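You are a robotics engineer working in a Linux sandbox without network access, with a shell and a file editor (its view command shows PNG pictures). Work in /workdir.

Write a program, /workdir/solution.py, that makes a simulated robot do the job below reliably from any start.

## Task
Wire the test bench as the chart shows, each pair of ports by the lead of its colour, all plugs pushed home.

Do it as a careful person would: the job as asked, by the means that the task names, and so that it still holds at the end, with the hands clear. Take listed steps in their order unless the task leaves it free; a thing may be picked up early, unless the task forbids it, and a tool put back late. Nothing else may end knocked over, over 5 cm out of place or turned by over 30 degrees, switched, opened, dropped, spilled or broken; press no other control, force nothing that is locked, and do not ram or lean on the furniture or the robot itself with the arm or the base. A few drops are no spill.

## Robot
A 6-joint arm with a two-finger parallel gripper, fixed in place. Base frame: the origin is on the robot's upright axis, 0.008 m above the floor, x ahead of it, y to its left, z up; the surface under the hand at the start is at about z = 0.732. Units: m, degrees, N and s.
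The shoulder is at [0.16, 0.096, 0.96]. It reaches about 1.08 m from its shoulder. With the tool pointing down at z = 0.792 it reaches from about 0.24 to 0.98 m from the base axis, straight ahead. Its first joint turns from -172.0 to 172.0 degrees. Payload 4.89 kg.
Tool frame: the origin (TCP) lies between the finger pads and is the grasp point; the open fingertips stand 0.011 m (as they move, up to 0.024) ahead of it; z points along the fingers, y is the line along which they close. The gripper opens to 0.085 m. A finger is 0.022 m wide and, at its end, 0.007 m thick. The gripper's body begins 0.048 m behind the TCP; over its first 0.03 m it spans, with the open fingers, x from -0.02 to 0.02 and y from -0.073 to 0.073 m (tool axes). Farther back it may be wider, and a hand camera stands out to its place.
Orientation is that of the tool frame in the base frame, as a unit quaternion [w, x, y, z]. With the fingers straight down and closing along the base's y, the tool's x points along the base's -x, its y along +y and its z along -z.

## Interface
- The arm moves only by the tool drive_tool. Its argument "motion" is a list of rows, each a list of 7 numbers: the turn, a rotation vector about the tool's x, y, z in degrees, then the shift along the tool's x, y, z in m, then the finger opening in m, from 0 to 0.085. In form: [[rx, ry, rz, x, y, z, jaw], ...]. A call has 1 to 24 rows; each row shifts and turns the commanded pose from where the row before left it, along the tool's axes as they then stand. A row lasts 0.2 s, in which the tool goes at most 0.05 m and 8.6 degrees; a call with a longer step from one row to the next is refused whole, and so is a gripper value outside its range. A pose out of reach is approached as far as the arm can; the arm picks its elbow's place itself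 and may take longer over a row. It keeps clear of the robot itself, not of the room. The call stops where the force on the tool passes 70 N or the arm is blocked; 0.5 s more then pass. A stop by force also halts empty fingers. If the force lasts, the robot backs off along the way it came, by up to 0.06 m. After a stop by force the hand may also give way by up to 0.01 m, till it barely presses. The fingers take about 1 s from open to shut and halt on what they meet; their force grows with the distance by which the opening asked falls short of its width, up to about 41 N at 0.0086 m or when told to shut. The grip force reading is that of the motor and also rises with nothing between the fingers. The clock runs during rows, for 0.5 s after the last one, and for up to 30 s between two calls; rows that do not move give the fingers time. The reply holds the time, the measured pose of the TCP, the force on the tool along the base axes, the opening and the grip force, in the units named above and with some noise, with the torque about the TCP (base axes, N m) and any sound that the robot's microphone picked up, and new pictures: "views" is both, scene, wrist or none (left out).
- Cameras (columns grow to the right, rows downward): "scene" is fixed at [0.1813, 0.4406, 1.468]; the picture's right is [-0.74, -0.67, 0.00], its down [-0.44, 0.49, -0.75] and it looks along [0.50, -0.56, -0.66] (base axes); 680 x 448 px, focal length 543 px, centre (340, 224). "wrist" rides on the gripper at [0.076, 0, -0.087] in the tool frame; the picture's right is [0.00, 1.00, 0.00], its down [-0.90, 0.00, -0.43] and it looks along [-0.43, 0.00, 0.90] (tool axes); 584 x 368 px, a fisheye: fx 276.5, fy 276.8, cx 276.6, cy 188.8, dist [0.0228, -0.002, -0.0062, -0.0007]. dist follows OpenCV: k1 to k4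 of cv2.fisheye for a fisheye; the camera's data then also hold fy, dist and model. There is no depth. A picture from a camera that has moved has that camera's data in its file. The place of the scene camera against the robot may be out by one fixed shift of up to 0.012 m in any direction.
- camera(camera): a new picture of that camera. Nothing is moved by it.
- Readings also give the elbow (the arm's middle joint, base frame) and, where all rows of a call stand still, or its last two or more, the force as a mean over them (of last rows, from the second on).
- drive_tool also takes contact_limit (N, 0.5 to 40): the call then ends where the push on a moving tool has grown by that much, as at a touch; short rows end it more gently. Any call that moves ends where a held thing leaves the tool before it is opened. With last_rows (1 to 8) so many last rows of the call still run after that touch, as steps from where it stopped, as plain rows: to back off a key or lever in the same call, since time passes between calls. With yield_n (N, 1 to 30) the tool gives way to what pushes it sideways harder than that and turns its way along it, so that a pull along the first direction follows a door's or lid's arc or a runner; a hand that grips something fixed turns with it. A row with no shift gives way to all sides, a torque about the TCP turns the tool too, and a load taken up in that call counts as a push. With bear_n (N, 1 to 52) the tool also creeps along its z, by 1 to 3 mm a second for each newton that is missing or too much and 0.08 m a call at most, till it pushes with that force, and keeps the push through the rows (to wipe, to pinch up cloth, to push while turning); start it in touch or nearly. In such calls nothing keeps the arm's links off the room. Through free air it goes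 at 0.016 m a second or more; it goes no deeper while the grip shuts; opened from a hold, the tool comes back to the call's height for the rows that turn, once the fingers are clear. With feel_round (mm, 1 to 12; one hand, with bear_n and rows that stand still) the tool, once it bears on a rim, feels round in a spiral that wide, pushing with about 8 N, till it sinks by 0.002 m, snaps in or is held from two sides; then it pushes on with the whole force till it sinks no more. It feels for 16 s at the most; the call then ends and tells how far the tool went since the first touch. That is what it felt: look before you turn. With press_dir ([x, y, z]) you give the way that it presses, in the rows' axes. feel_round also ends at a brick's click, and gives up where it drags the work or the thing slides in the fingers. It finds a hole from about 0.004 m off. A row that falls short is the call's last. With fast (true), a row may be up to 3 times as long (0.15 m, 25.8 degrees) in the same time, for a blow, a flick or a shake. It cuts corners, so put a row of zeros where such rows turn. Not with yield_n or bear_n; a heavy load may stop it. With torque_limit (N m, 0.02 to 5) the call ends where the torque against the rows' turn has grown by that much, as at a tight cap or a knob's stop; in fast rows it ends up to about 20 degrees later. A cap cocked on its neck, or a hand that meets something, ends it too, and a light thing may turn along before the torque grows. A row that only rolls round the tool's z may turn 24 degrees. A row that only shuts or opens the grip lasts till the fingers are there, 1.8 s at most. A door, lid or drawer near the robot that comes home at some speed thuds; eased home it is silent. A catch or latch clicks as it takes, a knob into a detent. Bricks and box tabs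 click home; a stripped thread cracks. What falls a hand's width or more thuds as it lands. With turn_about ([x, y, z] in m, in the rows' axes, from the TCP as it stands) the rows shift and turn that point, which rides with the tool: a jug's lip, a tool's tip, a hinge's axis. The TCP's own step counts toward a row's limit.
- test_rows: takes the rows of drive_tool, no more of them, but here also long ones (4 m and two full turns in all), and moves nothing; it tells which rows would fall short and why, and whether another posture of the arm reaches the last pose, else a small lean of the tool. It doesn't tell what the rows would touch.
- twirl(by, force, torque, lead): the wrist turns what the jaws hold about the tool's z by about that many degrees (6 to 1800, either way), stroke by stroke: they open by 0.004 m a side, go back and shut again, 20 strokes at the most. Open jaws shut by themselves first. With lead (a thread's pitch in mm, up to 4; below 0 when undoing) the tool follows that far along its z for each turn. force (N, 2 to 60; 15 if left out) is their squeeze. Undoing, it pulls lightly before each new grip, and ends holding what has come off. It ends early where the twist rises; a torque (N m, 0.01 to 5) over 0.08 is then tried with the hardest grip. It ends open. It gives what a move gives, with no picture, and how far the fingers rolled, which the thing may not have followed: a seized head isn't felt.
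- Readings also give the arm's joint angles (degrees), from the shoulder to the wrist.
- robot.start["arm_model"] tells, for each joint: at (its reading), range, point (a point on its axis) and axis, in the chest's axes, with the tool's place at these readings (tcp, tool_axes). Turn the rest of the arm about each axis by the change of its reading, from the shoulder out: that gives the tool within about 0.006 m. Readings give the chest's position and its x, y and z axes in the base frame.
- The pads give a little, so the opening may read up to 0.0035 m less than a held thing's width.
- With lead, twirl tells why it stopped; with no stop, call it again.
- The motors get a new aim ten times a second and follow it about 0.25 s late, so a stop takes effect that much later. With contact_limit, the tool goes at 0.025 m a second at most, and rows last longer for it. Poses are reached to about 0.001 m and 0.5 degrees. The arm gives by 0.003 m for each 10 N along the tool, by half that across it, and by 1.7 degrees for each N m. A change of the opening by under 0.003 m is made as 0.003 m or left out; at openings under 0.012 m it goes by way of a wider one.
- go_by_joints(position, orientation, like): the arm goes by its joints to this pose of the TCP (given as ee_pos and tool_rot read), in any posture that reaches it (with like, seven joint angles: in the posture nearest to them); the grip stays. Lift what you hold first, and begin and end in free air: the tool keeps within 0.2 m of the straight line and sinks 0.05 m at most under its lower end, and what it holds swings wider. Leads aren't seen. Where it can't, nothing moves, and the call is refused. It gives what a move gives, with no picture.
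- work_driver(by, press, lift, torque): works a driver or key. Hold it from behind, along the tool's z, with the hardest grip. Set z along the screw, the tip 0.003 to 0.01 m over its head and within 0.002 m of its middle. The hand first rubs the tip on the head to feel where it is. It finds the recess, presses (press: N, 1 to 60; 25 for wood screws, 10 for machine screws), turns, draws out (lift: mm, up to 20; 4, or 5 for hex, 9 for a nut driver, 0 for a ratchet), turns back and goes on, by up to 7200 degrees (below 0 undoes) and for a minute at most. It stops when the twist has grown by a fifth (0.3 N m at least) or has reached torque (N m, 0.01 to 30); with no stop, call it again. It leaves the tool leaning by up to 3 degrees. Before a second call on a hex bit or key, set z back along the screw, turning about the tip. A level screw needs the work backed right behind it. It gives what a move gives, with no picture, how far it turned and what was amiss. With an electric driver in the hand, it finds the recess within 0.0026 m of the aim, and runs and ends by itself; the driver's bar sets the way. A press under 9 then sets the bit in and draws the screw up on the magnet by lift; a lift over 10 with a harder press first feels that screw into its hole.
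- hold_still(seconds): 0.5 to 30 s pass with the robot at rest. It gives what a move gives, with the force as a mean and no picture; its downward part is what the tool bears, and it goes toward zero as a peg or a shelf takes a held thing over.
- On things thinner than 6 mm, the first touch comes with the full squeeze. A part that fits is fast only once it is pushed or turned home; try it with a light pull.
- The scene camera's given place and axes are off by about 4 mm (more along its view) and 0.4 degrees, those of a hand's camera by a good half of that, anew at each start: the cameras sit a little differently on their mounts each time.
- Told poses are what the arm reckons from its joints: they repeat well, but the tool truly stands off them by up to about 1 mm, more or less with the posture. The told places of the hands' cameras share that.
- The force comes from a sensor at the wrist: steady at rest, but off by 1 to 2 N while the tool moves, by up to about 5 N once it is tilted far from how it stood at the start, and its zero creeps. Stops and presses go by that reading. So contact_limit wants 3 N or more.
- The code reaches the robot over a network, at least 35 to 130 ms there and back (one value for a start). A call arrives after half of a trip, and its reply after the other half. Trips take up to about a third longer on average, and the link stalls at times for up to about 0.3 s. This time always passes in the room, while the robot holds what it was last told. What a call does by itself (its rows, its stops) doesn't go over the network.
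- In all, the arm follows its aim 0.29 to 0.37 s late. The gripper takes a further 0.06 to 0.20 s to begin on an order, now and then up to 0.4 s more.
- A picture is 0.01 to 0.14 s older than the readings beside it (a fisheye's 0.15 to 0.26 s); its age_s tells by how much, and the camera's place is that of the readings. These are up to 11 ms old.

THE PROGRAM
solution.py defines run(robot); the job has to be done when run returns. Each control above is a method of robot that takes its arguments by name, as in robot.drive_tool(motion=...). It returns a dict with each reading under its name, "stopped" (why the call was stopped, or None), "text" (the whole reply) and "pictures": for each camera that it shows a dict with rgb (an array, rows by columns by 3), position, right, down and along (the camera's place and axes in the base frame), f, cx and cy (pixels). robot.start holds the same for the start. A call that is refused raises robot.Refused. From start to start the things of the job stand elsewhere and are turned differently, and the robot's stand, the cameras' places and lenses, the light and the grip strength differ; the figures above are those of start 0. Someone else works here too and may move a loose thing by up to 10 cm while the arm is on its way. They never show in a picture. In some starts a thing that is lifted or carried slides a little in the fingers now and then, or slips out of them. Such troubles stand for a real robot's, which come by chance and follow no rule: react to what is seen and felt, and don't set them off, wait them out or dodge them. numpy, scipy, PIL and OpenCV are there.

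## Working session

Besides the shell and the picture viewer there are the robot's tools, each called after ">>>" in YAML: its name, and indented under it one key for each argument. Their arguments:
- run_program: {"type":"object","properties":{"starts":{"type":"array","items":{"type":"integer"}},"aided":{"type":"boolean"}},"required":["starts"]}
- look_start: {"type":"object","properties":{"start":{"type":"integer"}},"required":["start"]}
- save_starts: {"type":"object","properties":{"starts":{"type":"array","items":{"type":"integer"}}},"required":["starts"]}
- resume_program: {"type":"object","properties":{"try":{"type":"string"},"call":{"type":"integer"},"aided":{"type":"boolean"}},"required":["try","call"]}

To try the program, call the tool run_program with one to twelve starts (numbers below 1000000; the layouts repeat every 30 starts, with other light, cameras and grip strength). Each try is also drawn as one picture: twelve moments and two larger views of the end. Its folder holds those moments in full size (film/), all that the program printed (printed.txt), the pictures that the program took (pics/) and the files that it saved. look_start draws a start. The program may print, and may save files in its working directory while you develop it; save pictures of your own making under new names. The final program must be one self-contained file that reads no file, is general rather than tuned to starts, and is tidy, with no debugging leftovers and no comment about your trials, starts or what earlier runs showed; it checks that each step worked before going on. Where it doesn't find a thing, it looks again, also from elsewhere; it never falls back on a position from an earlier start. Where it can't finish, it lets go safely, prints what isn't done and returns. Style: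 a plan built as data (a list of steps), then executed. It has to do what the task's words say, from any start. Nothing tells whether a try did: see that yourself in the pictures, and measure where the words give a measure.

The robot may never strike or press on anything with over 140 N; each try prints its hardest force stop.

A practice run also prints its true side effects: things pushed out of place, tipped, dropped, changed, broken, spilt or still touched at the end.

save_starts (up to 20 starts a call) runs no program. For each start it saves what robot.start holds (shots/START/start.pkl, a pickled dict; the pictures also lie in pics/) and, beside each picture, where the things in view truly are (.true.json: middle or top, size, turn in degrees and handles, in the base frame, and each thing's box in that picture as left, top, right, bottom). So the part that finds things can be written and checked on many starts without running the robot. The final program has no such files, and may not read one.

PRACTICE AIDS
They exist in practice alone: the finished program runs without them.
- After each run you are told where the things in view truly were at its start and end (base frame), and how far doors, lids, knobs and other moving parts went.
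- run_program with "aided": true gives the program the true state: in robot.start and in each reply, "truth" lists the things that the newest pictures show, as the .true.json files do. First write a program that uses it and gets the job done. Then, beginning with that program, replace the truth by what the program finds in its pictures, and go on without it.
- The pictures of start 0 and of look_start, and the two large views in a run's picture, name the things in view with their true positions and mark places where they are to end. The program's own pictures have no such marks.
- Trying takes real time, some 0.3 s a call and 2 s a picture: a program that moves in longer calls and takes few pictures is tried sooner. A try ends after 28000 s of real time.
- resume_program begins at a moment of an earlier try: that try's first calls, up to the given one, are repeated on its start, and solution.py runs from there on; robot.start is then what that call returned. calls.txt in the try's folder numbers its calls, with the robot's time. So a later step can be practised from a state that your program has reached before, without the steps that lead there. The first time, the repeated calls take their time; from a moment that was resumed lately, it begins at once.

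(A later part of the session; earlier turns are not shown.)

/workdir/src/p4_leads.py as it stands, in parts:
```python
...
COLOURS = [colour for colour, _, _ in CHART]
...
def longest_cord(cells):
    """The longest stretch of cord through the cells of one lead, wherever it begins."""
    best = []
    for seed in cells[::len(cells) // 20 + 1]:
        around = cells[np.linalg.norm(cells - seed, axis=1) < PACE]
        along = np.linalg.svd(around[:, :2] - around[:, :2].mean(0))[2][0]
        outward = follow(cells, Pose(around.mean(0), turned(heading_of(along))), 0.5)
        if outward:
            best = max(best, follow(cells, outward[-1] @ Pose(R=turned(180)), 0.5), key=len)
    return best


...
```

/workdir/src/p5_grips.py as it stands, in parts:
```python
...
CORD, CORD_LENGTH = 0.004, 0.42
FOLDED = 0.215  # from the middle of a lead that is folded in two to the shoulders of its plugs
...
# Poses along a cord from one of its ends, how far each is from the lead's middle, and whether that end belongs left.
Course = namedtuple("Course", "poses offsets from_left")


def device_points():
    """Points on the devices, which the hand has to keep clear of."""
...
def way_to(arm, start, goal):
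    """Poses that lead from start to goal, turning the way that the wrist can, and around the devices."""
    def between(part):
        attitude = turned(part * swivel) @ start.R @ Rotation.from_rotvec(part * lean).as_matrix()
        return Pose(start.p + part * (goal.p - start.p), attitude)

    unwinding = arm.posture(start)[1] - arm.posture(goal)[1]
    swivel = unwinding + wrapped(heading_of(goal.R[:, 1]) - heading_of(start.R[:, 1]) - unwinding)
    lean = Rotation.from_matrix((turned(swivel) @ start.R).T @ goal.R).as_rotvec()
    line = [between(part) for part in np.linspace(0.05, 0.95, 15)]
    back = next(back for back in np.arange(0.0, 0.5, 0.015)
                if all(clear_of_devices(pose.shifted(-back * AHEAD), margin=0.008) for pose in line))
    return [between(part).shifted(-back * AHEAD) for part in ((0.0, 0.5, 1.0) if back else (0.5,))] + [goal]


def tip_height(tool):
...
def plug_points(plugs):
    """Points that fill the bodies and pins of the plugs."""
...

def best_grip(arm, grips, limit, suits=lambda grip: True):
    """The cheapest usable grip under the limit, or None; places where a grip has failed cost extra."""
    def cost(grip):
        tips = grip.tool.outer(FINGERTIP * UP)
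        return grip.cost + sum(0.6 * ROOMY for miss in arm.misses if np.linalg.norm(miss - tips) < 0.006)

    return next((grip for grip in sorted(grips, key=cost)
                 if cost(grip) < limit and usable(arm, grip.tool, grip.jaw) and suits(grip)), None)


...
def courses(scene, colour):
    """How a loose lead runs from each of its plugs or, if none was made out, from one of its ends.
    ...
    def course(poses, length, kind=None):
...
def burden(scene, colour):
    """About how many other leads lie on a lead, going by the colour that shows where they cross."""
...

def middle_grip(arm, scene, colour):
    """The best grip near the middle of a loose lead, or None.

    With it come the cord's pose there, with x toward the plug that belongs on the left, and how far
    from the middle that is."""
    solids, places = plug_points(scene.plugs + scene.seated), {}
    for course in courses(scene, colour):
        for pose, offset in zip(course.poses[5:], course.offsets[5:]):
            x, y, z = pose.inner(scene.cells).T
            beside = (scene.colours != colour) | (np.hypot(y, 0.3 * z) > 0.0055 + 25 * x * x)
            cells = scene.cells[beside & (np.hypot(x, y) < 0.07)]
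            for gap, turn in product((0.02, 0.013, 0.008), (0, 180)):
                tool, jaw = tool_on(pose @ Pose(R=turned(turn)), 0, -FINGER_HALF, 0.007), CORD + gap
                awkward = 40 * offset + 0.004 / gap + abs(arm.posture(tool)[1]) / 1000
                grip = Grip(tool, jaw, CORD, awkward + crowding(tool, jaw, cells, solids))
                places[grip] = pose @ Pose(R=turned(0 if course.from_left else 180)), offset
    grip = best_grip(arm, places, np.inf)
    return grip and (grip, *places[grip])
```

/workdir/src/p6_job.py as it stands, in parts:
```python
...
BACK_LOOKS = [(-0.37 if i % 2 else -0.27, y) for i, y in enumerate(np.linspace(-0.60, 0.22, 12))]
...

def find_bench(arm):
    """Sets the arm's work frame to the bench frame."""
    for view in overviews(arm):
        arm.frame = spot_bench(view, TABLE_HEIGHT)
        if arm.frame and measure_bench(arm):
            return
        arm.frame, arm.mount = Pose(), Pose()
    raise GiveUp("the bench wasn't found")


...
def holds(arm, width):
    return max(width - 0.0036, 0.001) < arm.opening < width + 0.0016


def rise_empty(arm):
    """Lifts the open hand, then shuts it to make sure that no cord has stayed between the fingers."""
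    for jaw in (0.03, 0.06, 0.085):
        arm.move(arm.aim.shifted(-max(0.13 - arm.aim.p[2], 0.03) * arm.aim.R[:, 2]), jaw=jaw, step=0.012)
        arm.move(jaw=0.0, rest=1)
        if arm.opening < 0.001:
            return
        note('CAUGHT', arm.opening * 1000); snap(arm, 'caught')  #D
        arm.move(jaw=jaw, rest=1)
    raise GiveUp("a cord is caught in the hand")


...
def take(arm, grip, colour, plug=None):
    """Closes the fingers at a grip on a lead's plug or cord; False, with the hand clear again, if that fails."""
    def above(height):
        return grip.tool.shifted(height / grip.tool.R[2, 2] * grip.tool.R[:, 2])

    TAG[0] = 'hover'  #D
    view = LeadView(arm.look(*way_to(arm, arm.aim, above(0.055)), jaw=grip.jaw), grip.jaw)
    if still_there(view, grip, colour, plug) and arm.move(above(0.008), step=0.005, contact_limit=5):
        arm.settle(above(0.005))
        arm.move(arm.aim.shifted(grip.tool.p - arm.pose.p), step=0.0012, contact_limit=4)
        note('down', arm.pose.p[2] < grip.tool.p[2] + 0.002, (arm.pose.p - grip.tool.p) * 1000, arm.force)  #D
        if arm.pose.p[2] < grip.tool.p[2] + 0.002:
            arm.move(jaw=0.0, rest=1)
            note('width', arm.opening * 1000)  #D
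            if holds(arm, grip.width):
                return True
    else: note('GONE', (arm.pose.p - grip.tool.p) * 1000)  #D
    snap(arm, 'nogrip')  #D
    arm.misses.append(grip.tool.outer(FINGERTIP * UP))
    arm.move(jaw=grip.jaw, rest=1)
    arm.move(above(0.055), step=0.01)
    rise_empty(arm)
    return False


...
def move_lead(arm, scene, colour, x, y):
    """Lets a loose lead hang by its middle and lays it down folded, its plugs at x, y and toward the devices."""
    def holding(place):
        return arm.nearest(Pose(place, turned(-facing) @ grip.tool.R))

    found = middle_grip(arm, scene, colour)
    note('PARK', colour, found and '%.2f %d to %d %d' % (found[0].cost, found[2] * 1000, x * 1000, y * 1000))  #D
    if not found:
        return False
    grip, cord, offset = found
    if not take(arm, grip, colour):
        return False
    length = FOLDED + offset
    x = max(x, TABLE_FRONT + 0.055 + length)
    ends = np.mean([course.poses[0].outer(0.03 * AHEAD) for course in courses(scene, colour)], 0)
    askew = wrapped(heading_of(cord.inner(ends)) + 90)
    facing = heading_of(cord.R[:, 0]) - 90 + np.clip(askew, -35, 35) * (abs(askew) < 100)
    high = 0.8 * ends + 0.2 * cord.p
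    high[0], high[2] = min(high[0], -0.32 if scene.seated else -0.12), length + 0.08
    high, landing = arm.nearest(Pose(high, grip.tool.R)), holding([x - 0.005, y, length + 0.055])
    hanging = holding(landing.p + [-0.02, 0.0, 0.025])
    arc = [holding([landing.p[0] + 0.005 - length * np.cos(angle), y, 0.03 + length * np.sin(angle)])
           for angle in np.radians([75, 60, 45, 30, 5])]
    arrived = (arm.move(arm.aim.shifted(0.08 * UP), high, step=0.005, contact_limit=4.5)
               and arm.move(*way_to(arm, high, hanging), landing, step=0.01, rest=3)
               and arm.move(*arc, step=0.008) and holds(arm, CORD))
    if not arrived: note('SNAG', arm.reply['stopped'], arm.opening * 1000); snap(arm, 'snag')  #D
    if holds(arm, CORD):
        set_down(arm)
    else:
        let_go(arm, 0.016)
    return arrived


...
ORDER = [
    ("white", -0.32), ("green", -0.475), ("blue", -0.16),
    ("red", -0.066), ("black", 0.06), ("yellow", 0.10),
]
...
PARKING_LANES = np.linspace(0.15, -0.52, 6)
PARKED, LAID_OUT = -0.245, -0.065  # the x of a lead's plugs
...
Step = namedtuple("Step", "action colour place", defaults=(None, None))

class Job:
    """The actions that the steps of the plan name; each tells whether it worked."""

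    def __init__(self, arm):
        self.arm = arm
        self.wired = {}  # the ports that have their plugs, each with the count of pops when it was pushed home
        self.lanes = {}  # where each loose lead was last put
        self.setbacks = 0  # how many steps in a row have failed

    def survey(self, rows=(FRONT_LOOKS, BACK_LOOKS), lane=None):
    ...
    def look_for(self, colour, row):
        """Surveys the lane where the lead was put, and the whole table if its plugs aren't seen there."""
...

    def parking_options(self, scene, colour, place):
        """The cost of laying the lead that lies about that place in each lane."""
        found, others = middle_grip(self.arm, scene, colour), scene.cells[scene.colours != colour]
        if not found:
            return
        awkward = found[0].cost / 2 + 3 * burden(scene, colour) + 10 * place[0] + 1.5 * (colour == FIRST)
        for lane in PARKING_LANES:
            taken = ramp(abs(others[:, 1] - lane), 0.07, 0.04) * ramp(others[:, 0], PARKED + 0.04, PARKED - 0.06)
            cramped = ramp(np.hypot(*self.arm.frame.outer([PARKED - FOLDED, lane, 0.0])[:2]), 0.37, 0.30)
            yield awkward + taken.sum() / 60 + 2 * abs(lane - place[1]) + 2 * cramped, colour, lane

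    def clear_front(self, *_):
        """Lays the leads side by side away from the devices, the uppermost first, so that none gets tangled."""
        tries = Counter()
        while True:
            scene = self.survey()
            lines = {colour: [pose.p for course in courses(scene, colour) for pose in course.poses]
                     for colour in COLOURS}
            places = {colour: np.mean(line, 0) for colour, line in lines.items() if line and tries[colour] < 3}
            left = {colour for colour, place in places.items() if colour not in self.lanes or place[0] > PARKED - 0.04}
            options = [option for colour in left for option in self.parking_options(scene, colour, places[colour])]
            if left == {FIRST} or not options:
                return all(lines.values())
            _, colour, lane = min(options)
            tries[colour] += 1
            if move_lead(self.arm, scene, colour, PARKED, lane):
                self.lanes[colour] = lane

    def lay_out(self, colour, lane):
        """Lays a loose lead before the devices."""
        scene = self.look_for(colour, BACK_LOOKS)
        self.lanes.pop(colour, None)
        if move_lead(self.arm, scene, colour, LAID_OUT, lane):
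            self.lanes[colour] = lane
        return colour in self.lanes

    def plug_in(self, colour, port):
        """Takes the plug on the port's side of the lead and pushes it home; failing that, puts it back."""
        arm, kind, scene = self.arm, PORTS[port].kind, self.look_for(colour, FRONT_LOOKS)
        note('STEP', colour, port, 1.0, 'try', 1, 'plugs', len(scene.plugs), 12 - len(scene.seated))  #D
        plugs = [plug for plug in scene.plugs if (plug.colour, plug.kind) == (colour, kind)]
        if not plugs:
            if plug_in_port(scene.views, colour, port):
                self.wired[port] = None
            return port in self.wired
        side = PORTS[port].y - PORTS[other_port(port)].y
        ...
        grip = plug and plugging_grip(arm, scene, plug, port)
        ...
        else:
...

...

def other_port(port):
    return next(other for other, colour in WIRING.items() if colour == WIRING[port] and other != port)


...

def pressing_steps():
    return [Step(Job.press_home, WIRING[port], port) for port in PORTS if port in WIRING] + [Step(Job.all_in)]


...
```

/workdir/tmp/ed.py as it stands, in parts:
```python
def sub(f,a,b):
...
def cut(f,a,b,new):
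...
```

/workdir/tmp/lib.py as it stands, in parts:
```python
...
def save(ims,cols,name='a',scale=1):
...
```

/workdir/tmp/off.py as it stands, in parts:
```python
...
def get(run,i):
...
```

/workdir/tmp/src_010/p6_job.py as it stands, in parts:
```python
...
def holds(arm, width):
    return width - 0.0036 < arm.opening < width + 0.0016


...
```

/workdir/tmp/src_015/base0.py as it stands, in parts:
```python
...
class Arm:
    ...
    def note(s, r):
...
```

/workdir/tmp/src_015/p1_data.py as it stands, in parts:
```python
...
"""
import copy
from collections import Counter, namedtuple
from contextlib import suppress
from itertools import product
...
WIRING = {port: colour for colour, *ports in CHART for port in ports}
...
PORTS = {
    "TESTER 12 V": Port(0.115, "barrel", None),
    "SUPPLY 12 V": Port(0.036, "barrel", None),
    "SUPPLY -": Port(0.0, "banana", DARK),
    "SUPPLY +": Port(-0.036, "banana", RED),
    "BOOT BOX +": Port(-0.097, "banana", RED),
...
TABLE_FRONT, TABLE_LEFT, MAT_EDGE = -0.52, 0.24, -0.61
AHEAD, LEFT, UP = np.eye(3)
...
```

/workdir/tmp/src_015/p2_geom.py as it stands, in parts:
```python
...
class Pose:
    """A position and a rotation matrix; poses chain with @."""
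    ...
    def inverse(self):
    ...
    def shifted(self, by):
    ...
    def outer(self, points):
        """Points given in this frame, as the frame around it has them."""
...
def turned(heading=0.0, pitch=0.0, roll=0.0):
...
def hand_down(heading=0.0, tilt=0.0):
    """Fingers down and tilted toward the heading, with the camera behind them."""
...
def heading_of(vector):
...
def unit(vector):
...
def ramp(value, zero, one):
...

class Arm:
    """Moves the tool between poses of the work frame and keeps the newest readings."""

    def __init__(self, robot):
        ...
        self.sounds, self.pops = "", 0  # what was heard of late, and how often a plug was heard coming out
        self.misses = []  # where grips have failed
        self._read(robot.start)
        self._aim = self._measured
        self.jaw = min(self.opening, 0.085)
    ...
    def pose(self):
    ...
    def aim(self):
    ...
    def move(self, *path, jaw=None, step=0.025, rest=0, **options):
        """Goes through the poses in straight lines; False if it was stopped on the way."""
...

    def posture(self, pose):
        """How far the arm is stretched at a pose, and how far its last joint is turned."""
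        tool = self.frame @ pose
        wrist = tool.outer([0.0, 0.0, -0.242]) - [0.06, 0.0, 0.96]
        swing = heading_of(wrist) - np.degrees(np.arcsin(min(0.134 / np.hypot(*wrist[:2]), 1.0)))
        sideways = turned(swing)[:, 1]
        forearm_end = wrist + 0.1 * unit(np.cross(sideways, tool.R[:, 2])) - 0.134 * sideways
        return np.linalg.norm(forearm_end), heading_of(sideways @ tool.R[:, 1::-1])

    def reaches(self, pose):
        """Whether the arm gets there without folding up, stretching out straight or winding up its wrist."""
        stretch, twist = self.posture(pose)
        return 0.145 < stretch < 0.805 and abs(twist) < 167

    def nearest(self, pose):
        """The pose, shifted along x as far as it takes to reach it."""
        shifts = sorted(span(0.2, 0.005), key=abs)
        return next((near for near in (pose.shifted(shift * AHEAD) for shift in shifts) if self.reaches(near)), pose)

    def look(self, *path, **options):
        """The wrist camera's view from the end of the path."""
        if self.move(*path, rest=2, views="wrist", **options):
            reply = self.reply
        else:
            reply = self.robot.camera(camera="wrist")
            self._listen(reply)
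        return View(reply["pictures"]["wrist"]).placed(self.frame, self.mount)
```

View /workdir/tmp/a.png

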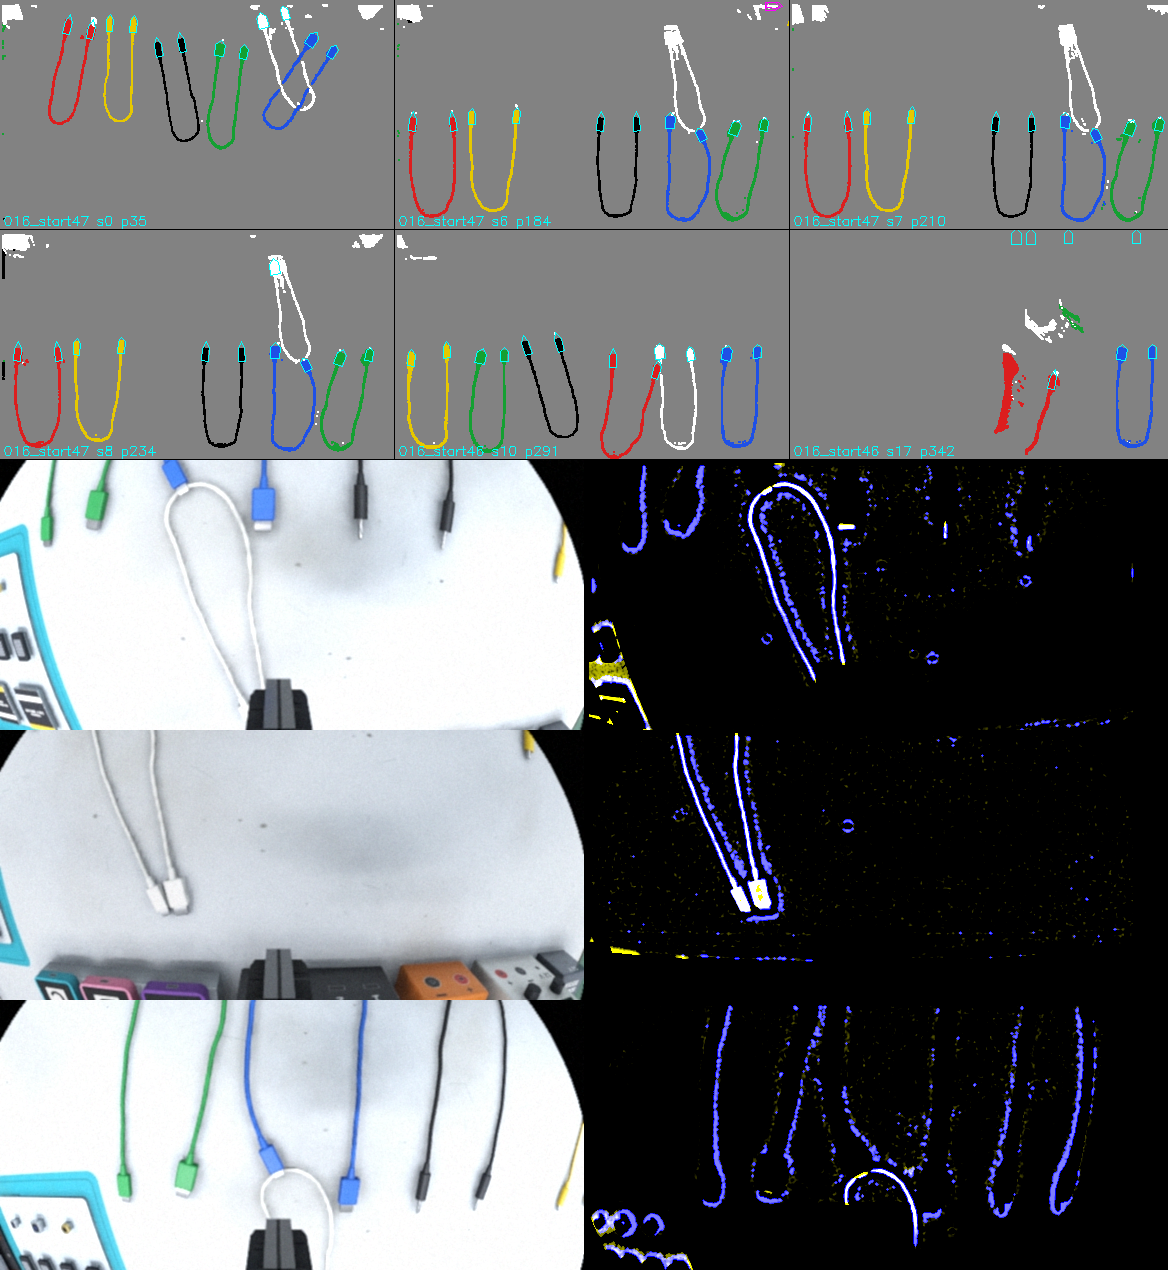

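```bash
cd /workdir/tmp; cat > e1.py <<'E'
from ed import *
sub('p4_leads.py','''    for seed in cells[::len(cells) // 20 + 1]:
''','''    for seed in cells[np.unique(cells[:, :2] // 0.02, axis=0, return_index=True)[1]]:
''')
sub('p1_data.py','import copy\n','import copy\nimport re\n')
f='p2_geom.py'
sub(f,'''class Arm:
''','''FIRST_JOINT = np.array([0.06, 0.0, 0.96])
# How far the arm is stretched, and how far its first and its last joint are turned.
Posture = namedtuple("Posture", "stretch swing twist")


class Arm:
''')
sub(f,'''        self.misses = []  # where grips have failed
''','''        self.misses = []  # where grips have failed
        self.swings = [-170.0, 170.0]  # the free range of the first joint
''')
cut(f,'''    def posture(self, pose):''','''    def look(self''','''    def posture(self, pose):
        tool = self.frame @ pose
        wrist = tool.outer([0.0, 0.0, -0.242]) - FIRST_JOINT
        swing = heading_of(wrist) - np.degrees(np.arcsin(min(0.134 / np.hypot(*wrist[:2]), 1.0)))
        sideways = turned(swing)[:, 1]
        forearm_end = wrist + 0.1 * unit(np.cross(sideways, tool.R[:, 2])) - 0.134 * sideways
        return Posture(np.linalg.norm(forearm_end), swing, heading_of(sideways @ tool.R[:, 1::-1]))

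    def free_swing(self, side):
        """How far the first joint turns to that side before the arm meets the robot's own stand."""
        path = [self.frame.inverse() @ Pose(FIRST_JOINT, turned(side * angle)) @ Pose([0.6, 0.0, -0.1], hand_down())
                for angle in np.linspace(66, 135, 24)]
        legs = [start.inverse() @ goal for start, goal in zip([self.aim] + path, path)]
        rows = [[*Rotation.from_matrix(leg.R).as_rotvec(degrees=True), *leg.p, self.jaw] for leg in legs]
        short = re.search(r"fall short: row (\\d+)", self.robot.test_rows(motion=np.array(rows).tolist())["text"])
        return self.posture(path[max(int(short[1]) - 2, 0) if short else -1]).swing - 2 * side

    def reaches(self, pose):
        """Whether the arm gets there without folding up, stretching out straight or winding up its wrist."""
        stretch, swing, twist = self.posture(pose)
        return 0.158 < stretch < 0.805 and self.swings[0] < swing < self.swings[1] and abs(twist) < 167

    def nearest(self, pose):
        """The pose, shifted along x as far as it takes to reach it."""
        shifts = sorted(np.arange(-0.2, 0.35, 0.005), key=abs)
        return next((near for near in (pose.shifted(shift * AHEAD) for shift in shifts) if self.reaches(near)), pose)

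''')
f='p5_grips.py'
sub(f,'arm.posture(start)[1] - arm.posture(goal)[1]','arm.posture(start).twist - arm.posture(goal).twist')
sub(f,'abs(arm.posture(tool)[1])','abs(arm.posture(tool).twist)')
sub(f,'''def best_grip(''','''def hindmost(arm, y):
    """The least x at which a cord that is laid down stays on the table and within reach."""
    edge = TABLE_FRONT + 0.035
    return max(arm.nearest(Pose([edge, y, z], hand_down())).p[0] for z in (0.025, 0.07)) + 0.02


def best_grip(''')
f='p6_job.py'
sub(f,'x = max(x, TABLE_FRONT + 0.055 + length)','x = max(x, hindmost(arm, y) + length)')
sub(f,'''    arrived = (arm.move(arm.aim.shifted(0.08 * UP), high,''','''    arrived = (arm.move(arm.aim.shifted(0.015 * UP), step=0.003, rest=1)
               and arm.move(arm.aim.shifted(0.065 * UP), high,''')
sub(f,'max(width - 0.0036, 0.001) < arm.opening','width - 0.0036 < arm.opening')
sub(f,'''        arm.move(arm.aim.shifted(grip.tool.p - arm.pose.p), step=0.0012, contact_limit=4)
''','''        feeling = 0.004 if grip.width == CORD and tip_height(grip.tool) < 0.003 else 0.0
        touched = not arm.move(arm.aim.shifted(grip.tool.p - arm.pose.p - feeling * UP), step=0.0012, contact_limit=4)
''')
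sub(f,'''            arm.move(jaw=0.0, rest=1)
            note('width\'''','''            arm.move(arm.aim.shifted(0.0005 * touched * UP), jaw=0.0, rest=1)
            note('width\'''')
sub(f,'''        for lane in PARKING_LANES:
''','''        earlier = ORDER[:list(dict(ORDER)).index(colour)]
        busy = [y for of, lane in earlier for y in (lane, *(PORTS[port].y for port in ports_of(of)))]
        for lane in PARKING_LANES:
''')
cut(f,'''            cramped = ramp(''','''    def clear_front''','''            # A lane so short that the lead juts out of it is best for one that is gone before work begins there.
            jutting = (self.parked_at(lane) - PARKED) * (40 if any(abs(y - lane) < 0.1 for y in busy) else -10)
            yield awkward + taken.sum() / 60 + 2 * abs(lane - place[1]) + jutting, colour, lane

''')
sub(f,'''    def parking_options(''','''    def parked_at(self, lane):
        return max(PARKED, hindmost(self.arm, lane) + FOLDED)

    def parking_options(''')
sub(f,'''in places.items() if colour not in self.lanes or place[0] > PARKED - 0.04}''','''in places.items()
                    if colour not in self.lanes or place[0] > self.parked_at(self.lanes[colour]) - 0.04}''')
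cut(f,'def other_port(','def pressing_steps','''def ports_of(colour):
    return [port for port in WIRING if WIRING[port] == colour]


def other_port(port):
    return next(other for other in ports_of(WIRING[port]) if other != port)


def wiring_steps(colour, lane):
    ports = sorted(ports_of(colour), key=lambda port: -abs(PORTS[port].y - lane))
    return [Step(Job.lay_out, colour, lane)] + [Step(Job.plug_in, colour, port) for port in ports]


''')
sub(f,'''        find_bench(arm)
        execute''','''        arm.swings = [arm.free_swing(side) for side in (-1, 1)]
        note('swings', arm.swings)  #D
        find_bench(arm)
        execute''')
E
python3 e1.py; cat > t1.py <<'E'
from off import *
for run,i in (('016_start47',6),('016_start47',7),('013_start21',29),('016_start40',0),('016_start46',0),('016_start48',0)):
    arm,s,done,L=get(run,i); arm.swings=[-109,120]; t=time.time()
    print(run,i,[(c,[(len(k.poses)*8,int(min(k.offsets)*1000)) for k in courses(s,c)]) for c in ('white','yellow')], 'shut',np.percentile([p['jaw'] for p in L if p['tag']=='survey'],[50,99,100])*1000)
    if i==0:
        j=Job(arm); print([round(j.parked_at(l)*1000) for l in PARKING_LANES])
        for c in COLOURS[1::2]:
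            pl=np.mean([p.p for k in courses(s,c) for p in k.poses],0); print('  ',c,round(burden(s,c),1),[round(o[0],1) for o in j.parking_options(s,c,pl)])
    print('  t',time.time()-t)
print(longest_cord(np.zeros((0,3))),longest_cord(np.zeros((1,3))))
E
python3 t1.py | sed 's/np.float64//g'
```

```text
016_start47 6 [('white', [(56, 154), (72, 137)]), ('yellow', [(344, 1), (344, 1)])] shut [0. 0. 0.]
  t 0.24705910682678223
016_start47 7 [('white', []), ('yellow', [(344, 1), (344, 1)])] shut [0. 0. 0.]
  t 0.3057565689086914
013_start21 29 [('white', [(432, 0)]), ('yellow', [(472, 3)])] shut [0. 0. 0.]
  t 0.5012154579162598
016_start40 0 [('white', [(336, 1)]), ('yellow', [(344, 1), (344, 1)])] shut [0. 0. 0.]
[-245, -245, -245, -245, -175, -80]
   black 1.0 [(1.5), (2.2), (6.0), (3.3), (9.9), (8.4)]
   white 0.0 [(0.2), (0.9), (7.8), (0.2), (-1.2), (-2.1)]
   green 0.0 [(-0.8), (-0.1), (6.8), (-0.4), (6.8), (-2.9)]
  t 0.9073843955993652
016_start46 0 [('white', [(344, 1), (344, 1)]), ('yellow', [(344, 1), (344, 1)])] shut [0. 0. 0.]
[-245, -245, -160, -145, -205, -245]
   black 1.0 [(2.1), (4.9), (5.9), (5.9), (3.1), (3.8)]
   white 0.0 [(1.7), (5.3), (1.8), (-1.0), (-0.3), (2.4)]
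   green 0.0 [(0.0), (3.7), (-1.3), (3.6), (0.8), (1.5)]
  t 1.1382598876953125
016_start48 0 [('white', [(344, 1), (344, 1)]), ('yellow', [(344, 1), (344, 1)])] shut [0. 0. 0.]
[-245, -180, -155, -195, -245, -245]
   black 0.0 [(-0.8), (5.8), (1.7), (0.7), (1.8), (5.7)]
   white 0.0 [(1.2), (4.5), (-0.5), (0.9), (-0.4), (6.9)]
   green 0.0 [(-0.1), (3.3), (-1.7), (1.5), (2.0), (6.0)]
  t 1.0305242538452148
[] []
```

```bash
cd /workdir/tmp; cat > e1.py <<'E'
from ed import *
cut('p5_grips.py','def hindmost(','def best_grip(','''def hindmost(arm, y):
    """The least x at which the hand gets down to the table."""
    return max(arm.nearest(Pose([TABLE_FRONT, y, z], hand_down())).p[0] for z in (0.025, 0.07))


''')
f='p6_job.py'
sub(f,'x = max(x, hindmost(arm, y) + length)','x = max(x, TABLE_FRONT + 0.055 + length)')
sub(f,'''    arc = [holding([landing.p[0] + 0.005 - length * np.cos(angle), y, 0.03 + length * np.sin(angle)])
           for angle in np.radians([75, 60, 45, 30, 5])]
''','''    angles = np.radians([75, 60, 45, 30, 5])
    xs = np.maximum(landing.p[0] + 0.005 - length * np.cos(angles), hindmost(arm, y))
    arc = [holding([x, y, z]) for x, z in zip(xs, 0.03 + length * np.sin(angles))]
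''')
cut(f,'''    def parked_at(self''','''    def parking_options''','')
cut(f,'''        earlier = ORDER[:list''','''        for lane in PARKING''','')
cut(f,'''            # A lane so short''','''    def clear_front''','''            cramped = shortfall(self.arm, lane) * (40 if worked_before(colour, lane) else -10)
            yield awkward + taken.sum() / 60 + 2 * abs(lane - place[1]) + cramped, colour, lane

''')
sub(f,'self.parked_at(self.lanes[colour]) - 0.04','parking_x(self.arm, colour, self.lanes[colour]) - 0.04')
sub(f,'if move_lead(self.arm, scene, colour, PARKED, lane):','if move_lead(self.arm, scene, colour, parking_x(self.arm, colour, lane), lane):')
cut(f,'def ports_of(','def wiring_steps','')
sub(f,'''class Job:
''','''def ports_of(colour):
    return [port for port in WIRING if WIRING[port] == colour]


def other_port(port):
    return next(other for other in ports_of(WIRING[port]) if other != port)


def worked_before(colour, lane):
    """Whether another lead is wired in front of a parking lane before the turn of this one comes."""
    earlier = ORDER[:list(dict(ORDER)).index(colour)]
    places = [y for _, y in earlier] + [PORTS[port].y for other, _ in earlier for port in ports_of(other)]
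    return any(abs(y - lane) < 0.1 for y in places)


def shortfall(arm, lane):
    """By how much the part of a parking lane that the arm reaches is too short for a lead."""
    return max(hindmost(arm, lane) + 0.02 + FOLDED - PARKED, 0.0)


def parking_x(arm, colour, lane):
    """A lead may jut far out of a short lane only where it is in no other's way."""
    return PARKED + min(shortfall(arm, lane), 0.025 if worked_before(colour, lane) else LAID_OUT - PARKED)


class Job:
''')
cut(f,'''        """Lays a loose lead before the devices."""''','''    def plug_in''','''        """Lays a loose lead before the devices, and once more if it had to be taken far from its middle."""
        for _ in range(2):
            scene = self.look_for(colour, BACK_LOOKS)
            self.lanes.pop(colour, None)
            hold = move_lead(self.arm, scene, colour, LAID_OUT, lane)
            if not hold:
                return False
            if hold.offset < 0.025:
                break
        self.lanes[colour] = lane
        return True

''')
cut(f,'''    """Lets a loose lead hang''','''    length = FOLDED''','''    """Lets a loose lead hang by its middle and lays it down folded, its plugs at x, y and toward the devices.

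    Returns the hold that it was moved by, or None if it didn't get there."""
    def holding(place):
        return arm.nearest(Pose(place, turned(-facing) @ grip.tool.R))

    hold = middle_hold(arm, scene, colour)
    note('PARK', colour, hold and '%.2f %d to %d %d' % (hold[0].cost, hold[2] * 1000, x * 1000, y * 1000))  #D
    if not (hold and take(arm, hold.grip, colour)):
        return None
    grip, cord, offset = hold
''')
sub(f,'    return arrived\n','    return hold if arrived else None\n')
sub(f,'''        found, others = middle_grip(self.arm, scene, colour), scene.cells[scene.colours != colour]
        if not found:
            return
        awkward = found[0].cost''','''        hold, others = middle_hold(self.arm, scene, colour), scene.cells[scene.colours != colour]
        if not hold:
            return
        awkward = hold.grip.cost''')
f='p5_grips.py'
cut(f,'def middle_grip(','    for course in courses(scene, colour):\n        for pose, offset','''def middle_hold(arm, scene, colour):
    """The best hold near the middle of a loose lead, or None."""
    solids, holds = plug_points(scene.plugs + scene.seated), {}
''')
sub(f,'places[grip] = pose @ Pose(R=turned(0 if course.from_left else 180)), offset','holds[grip] = Hold(grip, pose @ Pose(R=turned(0 if course.from_left else 180)), offset)')
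cut(f,'    grip = best_grip(arm, places, np.inf)',None,'    return holds.get(best_grip(arm, holds, np.inf))\n')
sub(f,'''"poses offsets from_left")
''','''"poses offsets from_left")
# A grip on a cord, the cord's pose there with x toward the end that belongs left, and how far from the middle it is.
Hold = namedtuple("Hold", "grip cord offset")
''')
s=open('/workdir/src/p5_grips.py').read().replace('solids, holds =','solids, choices =').replace('holds[grip]','choices[grip]').replace('holds.get(best_grip(arm, holds','choices.get(best_grip(arm, choices'); open('/workdir/src/p5_grips.py','w').write(s)
E
python3 e1.py; cat > t2.py <<'E'
from off import *
arm,s,done,L=get('016_start47',7); C=s.cells[s.colours=='white']; print(len(longest_cord(C))*8)
im=np.zeros((300,900,3),np.uint8); px=lambda P:np.rint(np.c_[(-.02-P[:,0])*3000,(-.35-P[:,1])*3000]).astype(np.int32)
for q,z in zip(px(C),C[:,2]): cv2.circle(im,tuple(map(int,q)),2,(int(min(z*20000,255)),200,200),-1)
cv2.polylines(im,[px(np.array([p.p for p in longest_cord(C)]))],False,(255,0,0),1); save([im],1)
print((np.array([p.p[2] for p in longest_cord(C)])*1000).round())
E
python3 t2.py
```

```text
232
[8. 9. 8. 9. 7. 8. 8. 8. 7. 5. 5. 4. 5. 4. 4. 4. 4. 4. 4. 4. 5. 5. 5. 4. 5. 5. 5. 5. 5.]
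```

View /workdir/tmp/a.png

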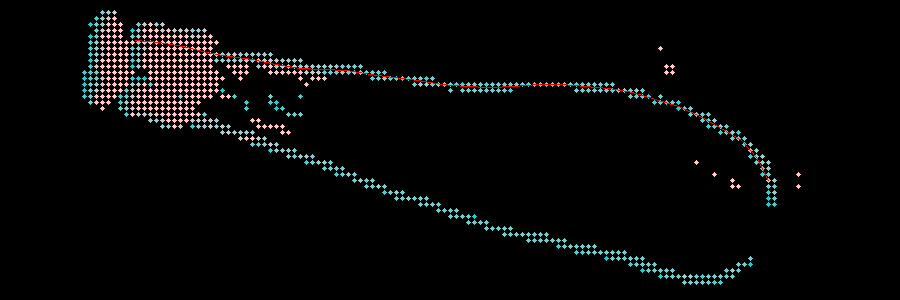

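```bash
cd /workdir; ls; wc -l src/*.py; cat build.sh
```

```text
__pycache__
build.sh
pics
runs
shots
solution.py
src
start0
tmp
   38 src/base0.py
   28 src/cam0.py
   58 src/dev.py
   36 src/exp1.py
   23 src/exp2.py
   97 src/exp3.py
   15 src/exp4.py
   79 src/p1_data.py
  237 src/p2_geom.py
  120 src/p3_bench.py
  333 src/p4_leads.py
  215 src/p5_grips.py
  552 src/p6_job.py
 1831 total
#!/bin/bash
# build.sh dev | final   (lines marked #D are development only)
cd /workdir
if [ "$1" = final ]; then cat src/p?_*.py | grep -v '#D$' > solution.py; else cat src/p?_*.py src/dev.py $2 > solution.py; fi
python3 -m py_compile solution.py && wc -l solution.py
```

```bash
cd /workdir; cat src/p1_data.py src/p2_geom.py
```

```text
"""Wires the test bench as its chart shows.

Lengths are in metres, angles in degrees.  Once the bench is found, all work is done in the
bench frame: the origin lies on the table under the supply's minus port, x points into the
fronts of the devices, y to the left along them, z up.
"""
import copy
import re
from collections import Counter, namedtuple
from contextlib import suppress
from itertools import product

import cv2
import numpy as np
from scipy import ndimage
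from scipy.optimize import least_squares
from scipy.spatial import cKDTree
from scipy.spatial.transform import Rotation

# The chart: lead, port, port.
CHART = [
    ("yellow", "SUPPLY 12 V", "TESTER 12 V"),
    ("black", "SUPPLY -", "BOOT BOX -"),
    ("red", "SUPPLY +", "BOOT BOX +"),
    ("white", "HUB 3", "PHONE A"),
    ("blue", "HUB 1", "PHONE B"),
    ("green", "HUB 4", "PHONE C"),
]
WIRING = {port: colour for colour, *ports in CHART for port in ports}

# A plug's origin is its shoulder, where the pin leaves the body; its x runs along the pin.
Shape = namedtuple("Shape", "width height length pin pin_width round")
SHAPES = {
    "banana": Shape(0.011, 0.011, 0.027, 0.016, 0.004, True),
    "barrel": Shape(0.011, 0.011, 0.026, 0.010, 0.0055, True),
    "USB-A": Shape(0.017, 0.009, 0.024, 0.010, 0.012, False),
    "USB-C": Shape(0.013, 0.008, 0.022, 0.008, 0.0085, False),
}

PORT_HEIGHT = 0.034
DARK, RED, METAL = (42, 42, 40), (150, 50, 45), (120, 120, 118)
Port = namedtuple("Port", "y kind collar")
PORTS = {
    "TESTER 12 V": Port(0.115, "barrel", None),
    "SUPPLY 12 V": Port(0.036, "barrel", None),
    "SUPPLY -": Port(0.0, "banana", DARK),
    "SUPPLY +": Port(-0.036, "banana", RED),
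    "BOOT BOX +": Port(-0.097, "banana", RED),
    "BOOT BOX -": Port(-0.133, "banana", DARK),
    "HUB 1": Port(-0.197, "USB-A", None),
    "HUB 2": Port(-0.229, "USB-A", None),
    "HUB 3": Port(-0.261, "USB-A", None),
    "HUB 4": Port(-0.293, "USB-A", None),
    "PHONE A": Port(-0.374, "USB-C", None),
    "PHONE B": Port(-0.448, "USB-C", None),
    "PHONE C": Port(-0.522, "USB-C", None),
}

# The fronts of the devices.
Front = namedtuple("Front", "right left bottom top colour")
FRONTS = {
    "tester": Front(0.075, 0.155, 0.002, 0.058, (70, 72, 75)),
    "supply": Front(-0.055, 0.055, 0.002, 0.145, (172, 172, 160)),
    "boot box": Front(-0.155, -0.075, 0.002, 0.058, (182, 104, 50)),
    "hub": Front(-0.315, -0.175, 0.002, 0.056, (48, 49, 47)),
    "phone stand": Front(-0.557, -0.335, 0.0, 0.027, (105, 106, 104)),
    "phone A": Front(-0.407, -0.341, 0.027, 0.043, (86, 56, 108)),
    "phone B": Front(-0.478, -0.417, 0.027, 0.043, (162, 98, 112)),
    "phone C": Front(-0.552, -0.490, 0.027, 0.043, (48, 116, 120)),
}
KNOBS_Y, KNOB_HEIGHT, KNOB_RADIUS, KNOB_LENGTH = (-0.026, 0.026), 0.080, 0.009, 0.012
# The free part of the table.
TABLE_FRONT, TABLE_LEFT, MAT_EDGE = -0.52, 0.24, -0.61

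AHEAD, LEFT, UP = np.eye(3)


class GiveUp(Exception):
    """The job can't go on."""


# ---------------------------------------------------------------- geometry and cameras

class Pose:
    """A position and a rotation matrix; poses chain with @."""

    def __init__(self, p=(0.0, 0.0, 0.0), R=np.eye(3)):
        self.p, self.R = np.array(p, float), np.array(R, float)

    def __matmul__(self, other):
        return Pose(self.p + self.R @ other.p, self.R @ other.R)

    def inverse(self):
        return Pose(-self.R.T @ self.p, self.R.T)

    def shifted(self, by):
        return Pose(self.p + by, self.R)

    def outer(self, points):
        """Points given in this frame, as the frame around it has them."""
        return np.asarray(points) @ self.R.T + self.p

    def inner(self, points):
        return (np.asarray(points) - self.p) @ self.R


def turned(heading=0.0, pitch=0.0, roll=0.0):
    return Rotation.from_euler("ZYX", [heading, pitch, roll], degrees=True).as_matrix()


def hand_down(heading=0.0, tilt=0.0):
    """Fingers down and tilted toward the heading, with the camera behind them."""
    return turned(heading, 180.0 - tilt)


def heading_of(vector):
    return float(np.degrees(np.arctan2(vector[1], vector[0])))


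def wrapped(angle):
    return (angle + 180.0) % 360.0 - 180.0


def unit(vector):
    return vector / np.maximum(np.linalg.norm(vector, axis=-1, keepdims=True), 1e-12)


def grid(xs, ys, zs):
    """All combinations as points; an axis given by a single number is left out of the shape."""
    return np.squeeze(np.stack(np.meshgrid(xs, ys, zs, indexing="ij"), -1))


def span(half, step):
    count = int(round(half / step))
    return np.arange(-count, count + 1) * step


def blurred(image, sigma):
    return cv2.GaussianBlur(image.astype(np.float32), (0, 0), sigma)


def ramp(value, zero, one):
    return np.clip((value - zero) / (one - zero), 0.0, 1.0)


class View:
    """A picture with its camera."""

    def __init__(self, picture):
        self.rgb = np.ascontiguousarray(picture["rgb"])
        axes = np.column_stack([picture["right"], picture["down"], picture["along"]])
        self.told = self.pose = Pose(picture["position"], axes)
        self.focal = np.array([picture["f"], picture.get("fy", picture["f"])])
        self.centre = np.array([picture["cx"], picture["cy"]])
        self.lens = [*picture["dist"][::-1], 1.0] if picture.get("model") == "fisheye" else None

    def placed(self, frame, mount):
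        """The same view in another frame, with the error of the camera's mount taken out."""
        view = copy.copy(self)
        view.pose = frame.inverse() @ self.told @ mount
        return view

    def project(self, points):
        q = self.pose.inner(points)
        if self.lens is None:
            scale = 1.0 / np.maximum(q[..., 2], 1e-3)
        else:
            off_axis = np.maximum(np.hypot(q[..., 0], q[..., 1]), 1e-9)
            angle = np.arctan2(off_axis, q[..., 2])
            scale = angle * np.polyval(self.lens, angle * angle) / off_axis
        return q[..., :2] * scale[..., None] * self.focal + self.centre

    def pixels(self):
        rows, columns = np.indices(self.rgb.shape[:2])
        return np.dstack([columns, rows])

    def rays(self):
        """The direction of each pixel of a fisheye picture."""
        offset = (self.pixels() - self.centre) / self.focal
        angles = np.linspace(0.0, 1.4, 200)
        bent = angles * np.polyval(self.lens, angles ** 2)
        angle = np.interp(np.linalg.norm(offset, axis=-1, keepdims=True), bent, angles)
        return np.dstack([unit(offset) * np.sin(angle), np.cos(angle)]) @ self.pose.R.T

    def sample(self, points, image=None):
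        """What the picture, or an image made from it, shows at a 2-D array of points."""
        pixels = self.project(points).astype(np.float32)
        return cv2.remap(np.float32(self.rgb if image is None else image), pixels, None, cv2.INTER_LINEAR)


def clear_of_hand(pixels, jaw=0.0):
    """Whether these pixels of a wrist picture show the room rather than the hand or the lens's rim."""
    column, row = pixels[..., 0] - 278, pixels[..., 1]
    hand_begins = np.interp(abs(column) - 1200 * jaw, [42, 50, 90, 240], [206, 258, 264, 350])
    return (row > 1) & (row < hand_begins) & (abs(column) < 275) & (np.hypot(column, row - 189) < 290)


# ---------------------------------------------------------------- the arm

FIRST_JOINT = np.array([0.06, 0.0, 0.96])
# How far the arm is stretched, and how far its first and its last joint are turned.
Posture = namedtuple("Posture", "stretch swing twist")


class Arm:
    """Moves the tool between poses of the work frame and keeps the newest readings."""

    def __init__(self, robot):
        self.robot = robot
        self.frame, self.mount = Pose(), Pose()
        self.sounds, self.pops = "", 0  # what was heard of late, and how often a plug was heard coming out
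        self.misses = []  # where grips have failed
        self.swings = [-170.0, 170.0]  # the free range of the first joint
        self._read(robot.start)
        self._aim = self._measured
        self.jaw = min(self.opening, 0.085)

    def _read(self, reply):
        w, x, y, z = reply["tool_rot"]
        self._measured = Pose(reply["ee_pos"], Rotation.from_quat([x, y, z, w]).as_matrix())
        self.reply, self.opening = reply, reply["grip_width"]
        self._listen(reply)

    def _listen(self, reply):
        heard = str(reply.get("heard") or "")
        self.sounds += heard
        self.pops += heard.count("pop")

    @property
    def pose(self):
        return self.frame.inverse() @ self._measured

    @property
    def aim(self):
        return self.frame.inverse() @ self._aim

    @property
    def force(self):
        return self.frame.R.T @ self.reply.get("mean force", self.reply["force"])

    def move(self, *path, jaw=None, step=0.025, rest=0, **options):
        """Goes through the poses in straight lines; False if it was stopped on the way."""
        self.jaw = self.jaw if jaw is None else jaw
        rows, start = [], self.aim
        for goal in path or [start]:
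            leg = start.inverse() @ goal
            turn = Rotation.from_matrix(leg.R).as_rotvec(degrees=True)
            count = int(max(np.linalg.norm(leg.p) / step, np.linalg.norm(turn) / 8.0)) + 1
            for i in range(count):
                so_far = Rotation.from_rotvec(turn * i / count, degrees=True)
                rows.append([*(turn / count), *so_far.inv().apply(leg.p / count), self.jaw])
            start = goal
        rows = np.array(rows + [[0.0] * 6 + [self.jaw]] * rest).tolist()
        views = options.pop("views", None)
        while rows:
            batch, rows = rows[:24], rows[24:]
            if views and not rows:
                options["views"] = views
            self._read(self.robot.drive_tool(motion=batch, **options))
            for row in batch:
                self._aim = self._aim @ Pose(row[3:6], Rotation.from_rotvec(row[:3], degrees=True).as_matrix())
            if self.reply["stopped"] or self._fell_short():
                note('SHORT', self.pose.p * 1000, self.aim.p * 1000, self.reply['joint angles']) if not self.reply["stopped"] else 0  #D
                self._aim = self._measured
                return False
        if rest and np.linalg.norm(self.force) < 2.5:
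            self._aim = self._measured
        return True

    def _fell_short(self):
        """Whether the tool is much farther from its aim than the load on it explains."""
        miss, load = self._aim.inverse() @ self._measured, np.linalg.norm(self.force)
        angle = np.degrees(Rotation.from_matrix(miss.R).magnitude())
        return np.linalg.norm(miss.p) > 0.010 + 0.0004 * load or angle > 3.5 + 0.1 * load

    def settle(self, goal):
        """Goes to a nearby pose and makes up for what the arm falls short of it."""
        self.move(goal, step=0.004, rest=1)
        if np.linalg.norm(goal.p - self.pose.p) > 0.0002:
            self.move(self.aim.shifted(np.clip(goal.p - self.pose.p, -0.0015, 0.0015)), rest=1)

    def posture(self, pose):
        tool = self.frame @ pose
        wrist = tool.outer([0.0, 0.0, -0.242]) - FIRST_JOINT
        swing = heading_of(wrist) - np.degrees(np.arcsin(min(0.134 / np.hypot(*wrist[:2]), 1.0)))
        sideways = turned(swing)[:, 1]
        forearm_end = wrist + 0.1 * unit(np.cross(sideways, tool.R[:, 2])) - 0.134 * sideways
        return Posture(np.linalg.norm(forearm_end), swing, heading_of(sideways @ tool.R[:, 1::-1]))

    def free_swing(self, side):
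        """How far the first joint turns to that side before the arm meets the robot's own stand."""
        path = [self.frame.inverse() @ Pose(FIRST_JOINT, turned(side * angle)) @ Pose([0.6, 0.0, -0.1], hand_down())
                for angle in np.linspace(66, 135, 24)]
        legs = [start.inverse() @ goal for start, goal in zip([self.aim] + path, path)]
        rows = [[*Rotation.from_matrix(leg.R).as_rotvec(degrees=True), *leg.p, self.jaw] for leg in legs]
        short = re.search(r"fall short: row (\d+)", self.robot.test_rows(motion=np.array(rows).tolist())["text"])
        return self.posture(path[max(int(short[1]) - 2, 0) if short else -1]).swing - 2 * side

    def reaches(self, pose):
        """Whether the arm gets there without folding up, stretching out straight or winding up its wrist."""
        stretch, swing, twist = self.posture(pose)
        return 0.158 < stretch < 0.805 and self.swings[0] < swing < self.swings[1] and abs(twist) < 167

    def nearest(self, pose):
        """The pose, shifted along x as far as it takes to reach it."""
        shifts = sorted(np.arange(-0.2, 0.35, 0.005), key=abs)
        return next((near for near in (pose.shifted(shift * AHEAD) for shift in shifts) if self.reaches(near)), pose)

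    def look(self, *path, **options):
        """The wrist camera's view from the end of the path."""
        if self.move(*path, rest=2, views="wrist", **options):
            reply = self.reply
        else:
            reply = self.robot.camera(camera="wrist")
            self._listen(reply)
        return View(reply["pictures"]["wrist"]).placed(self.frame, self.mount)
```

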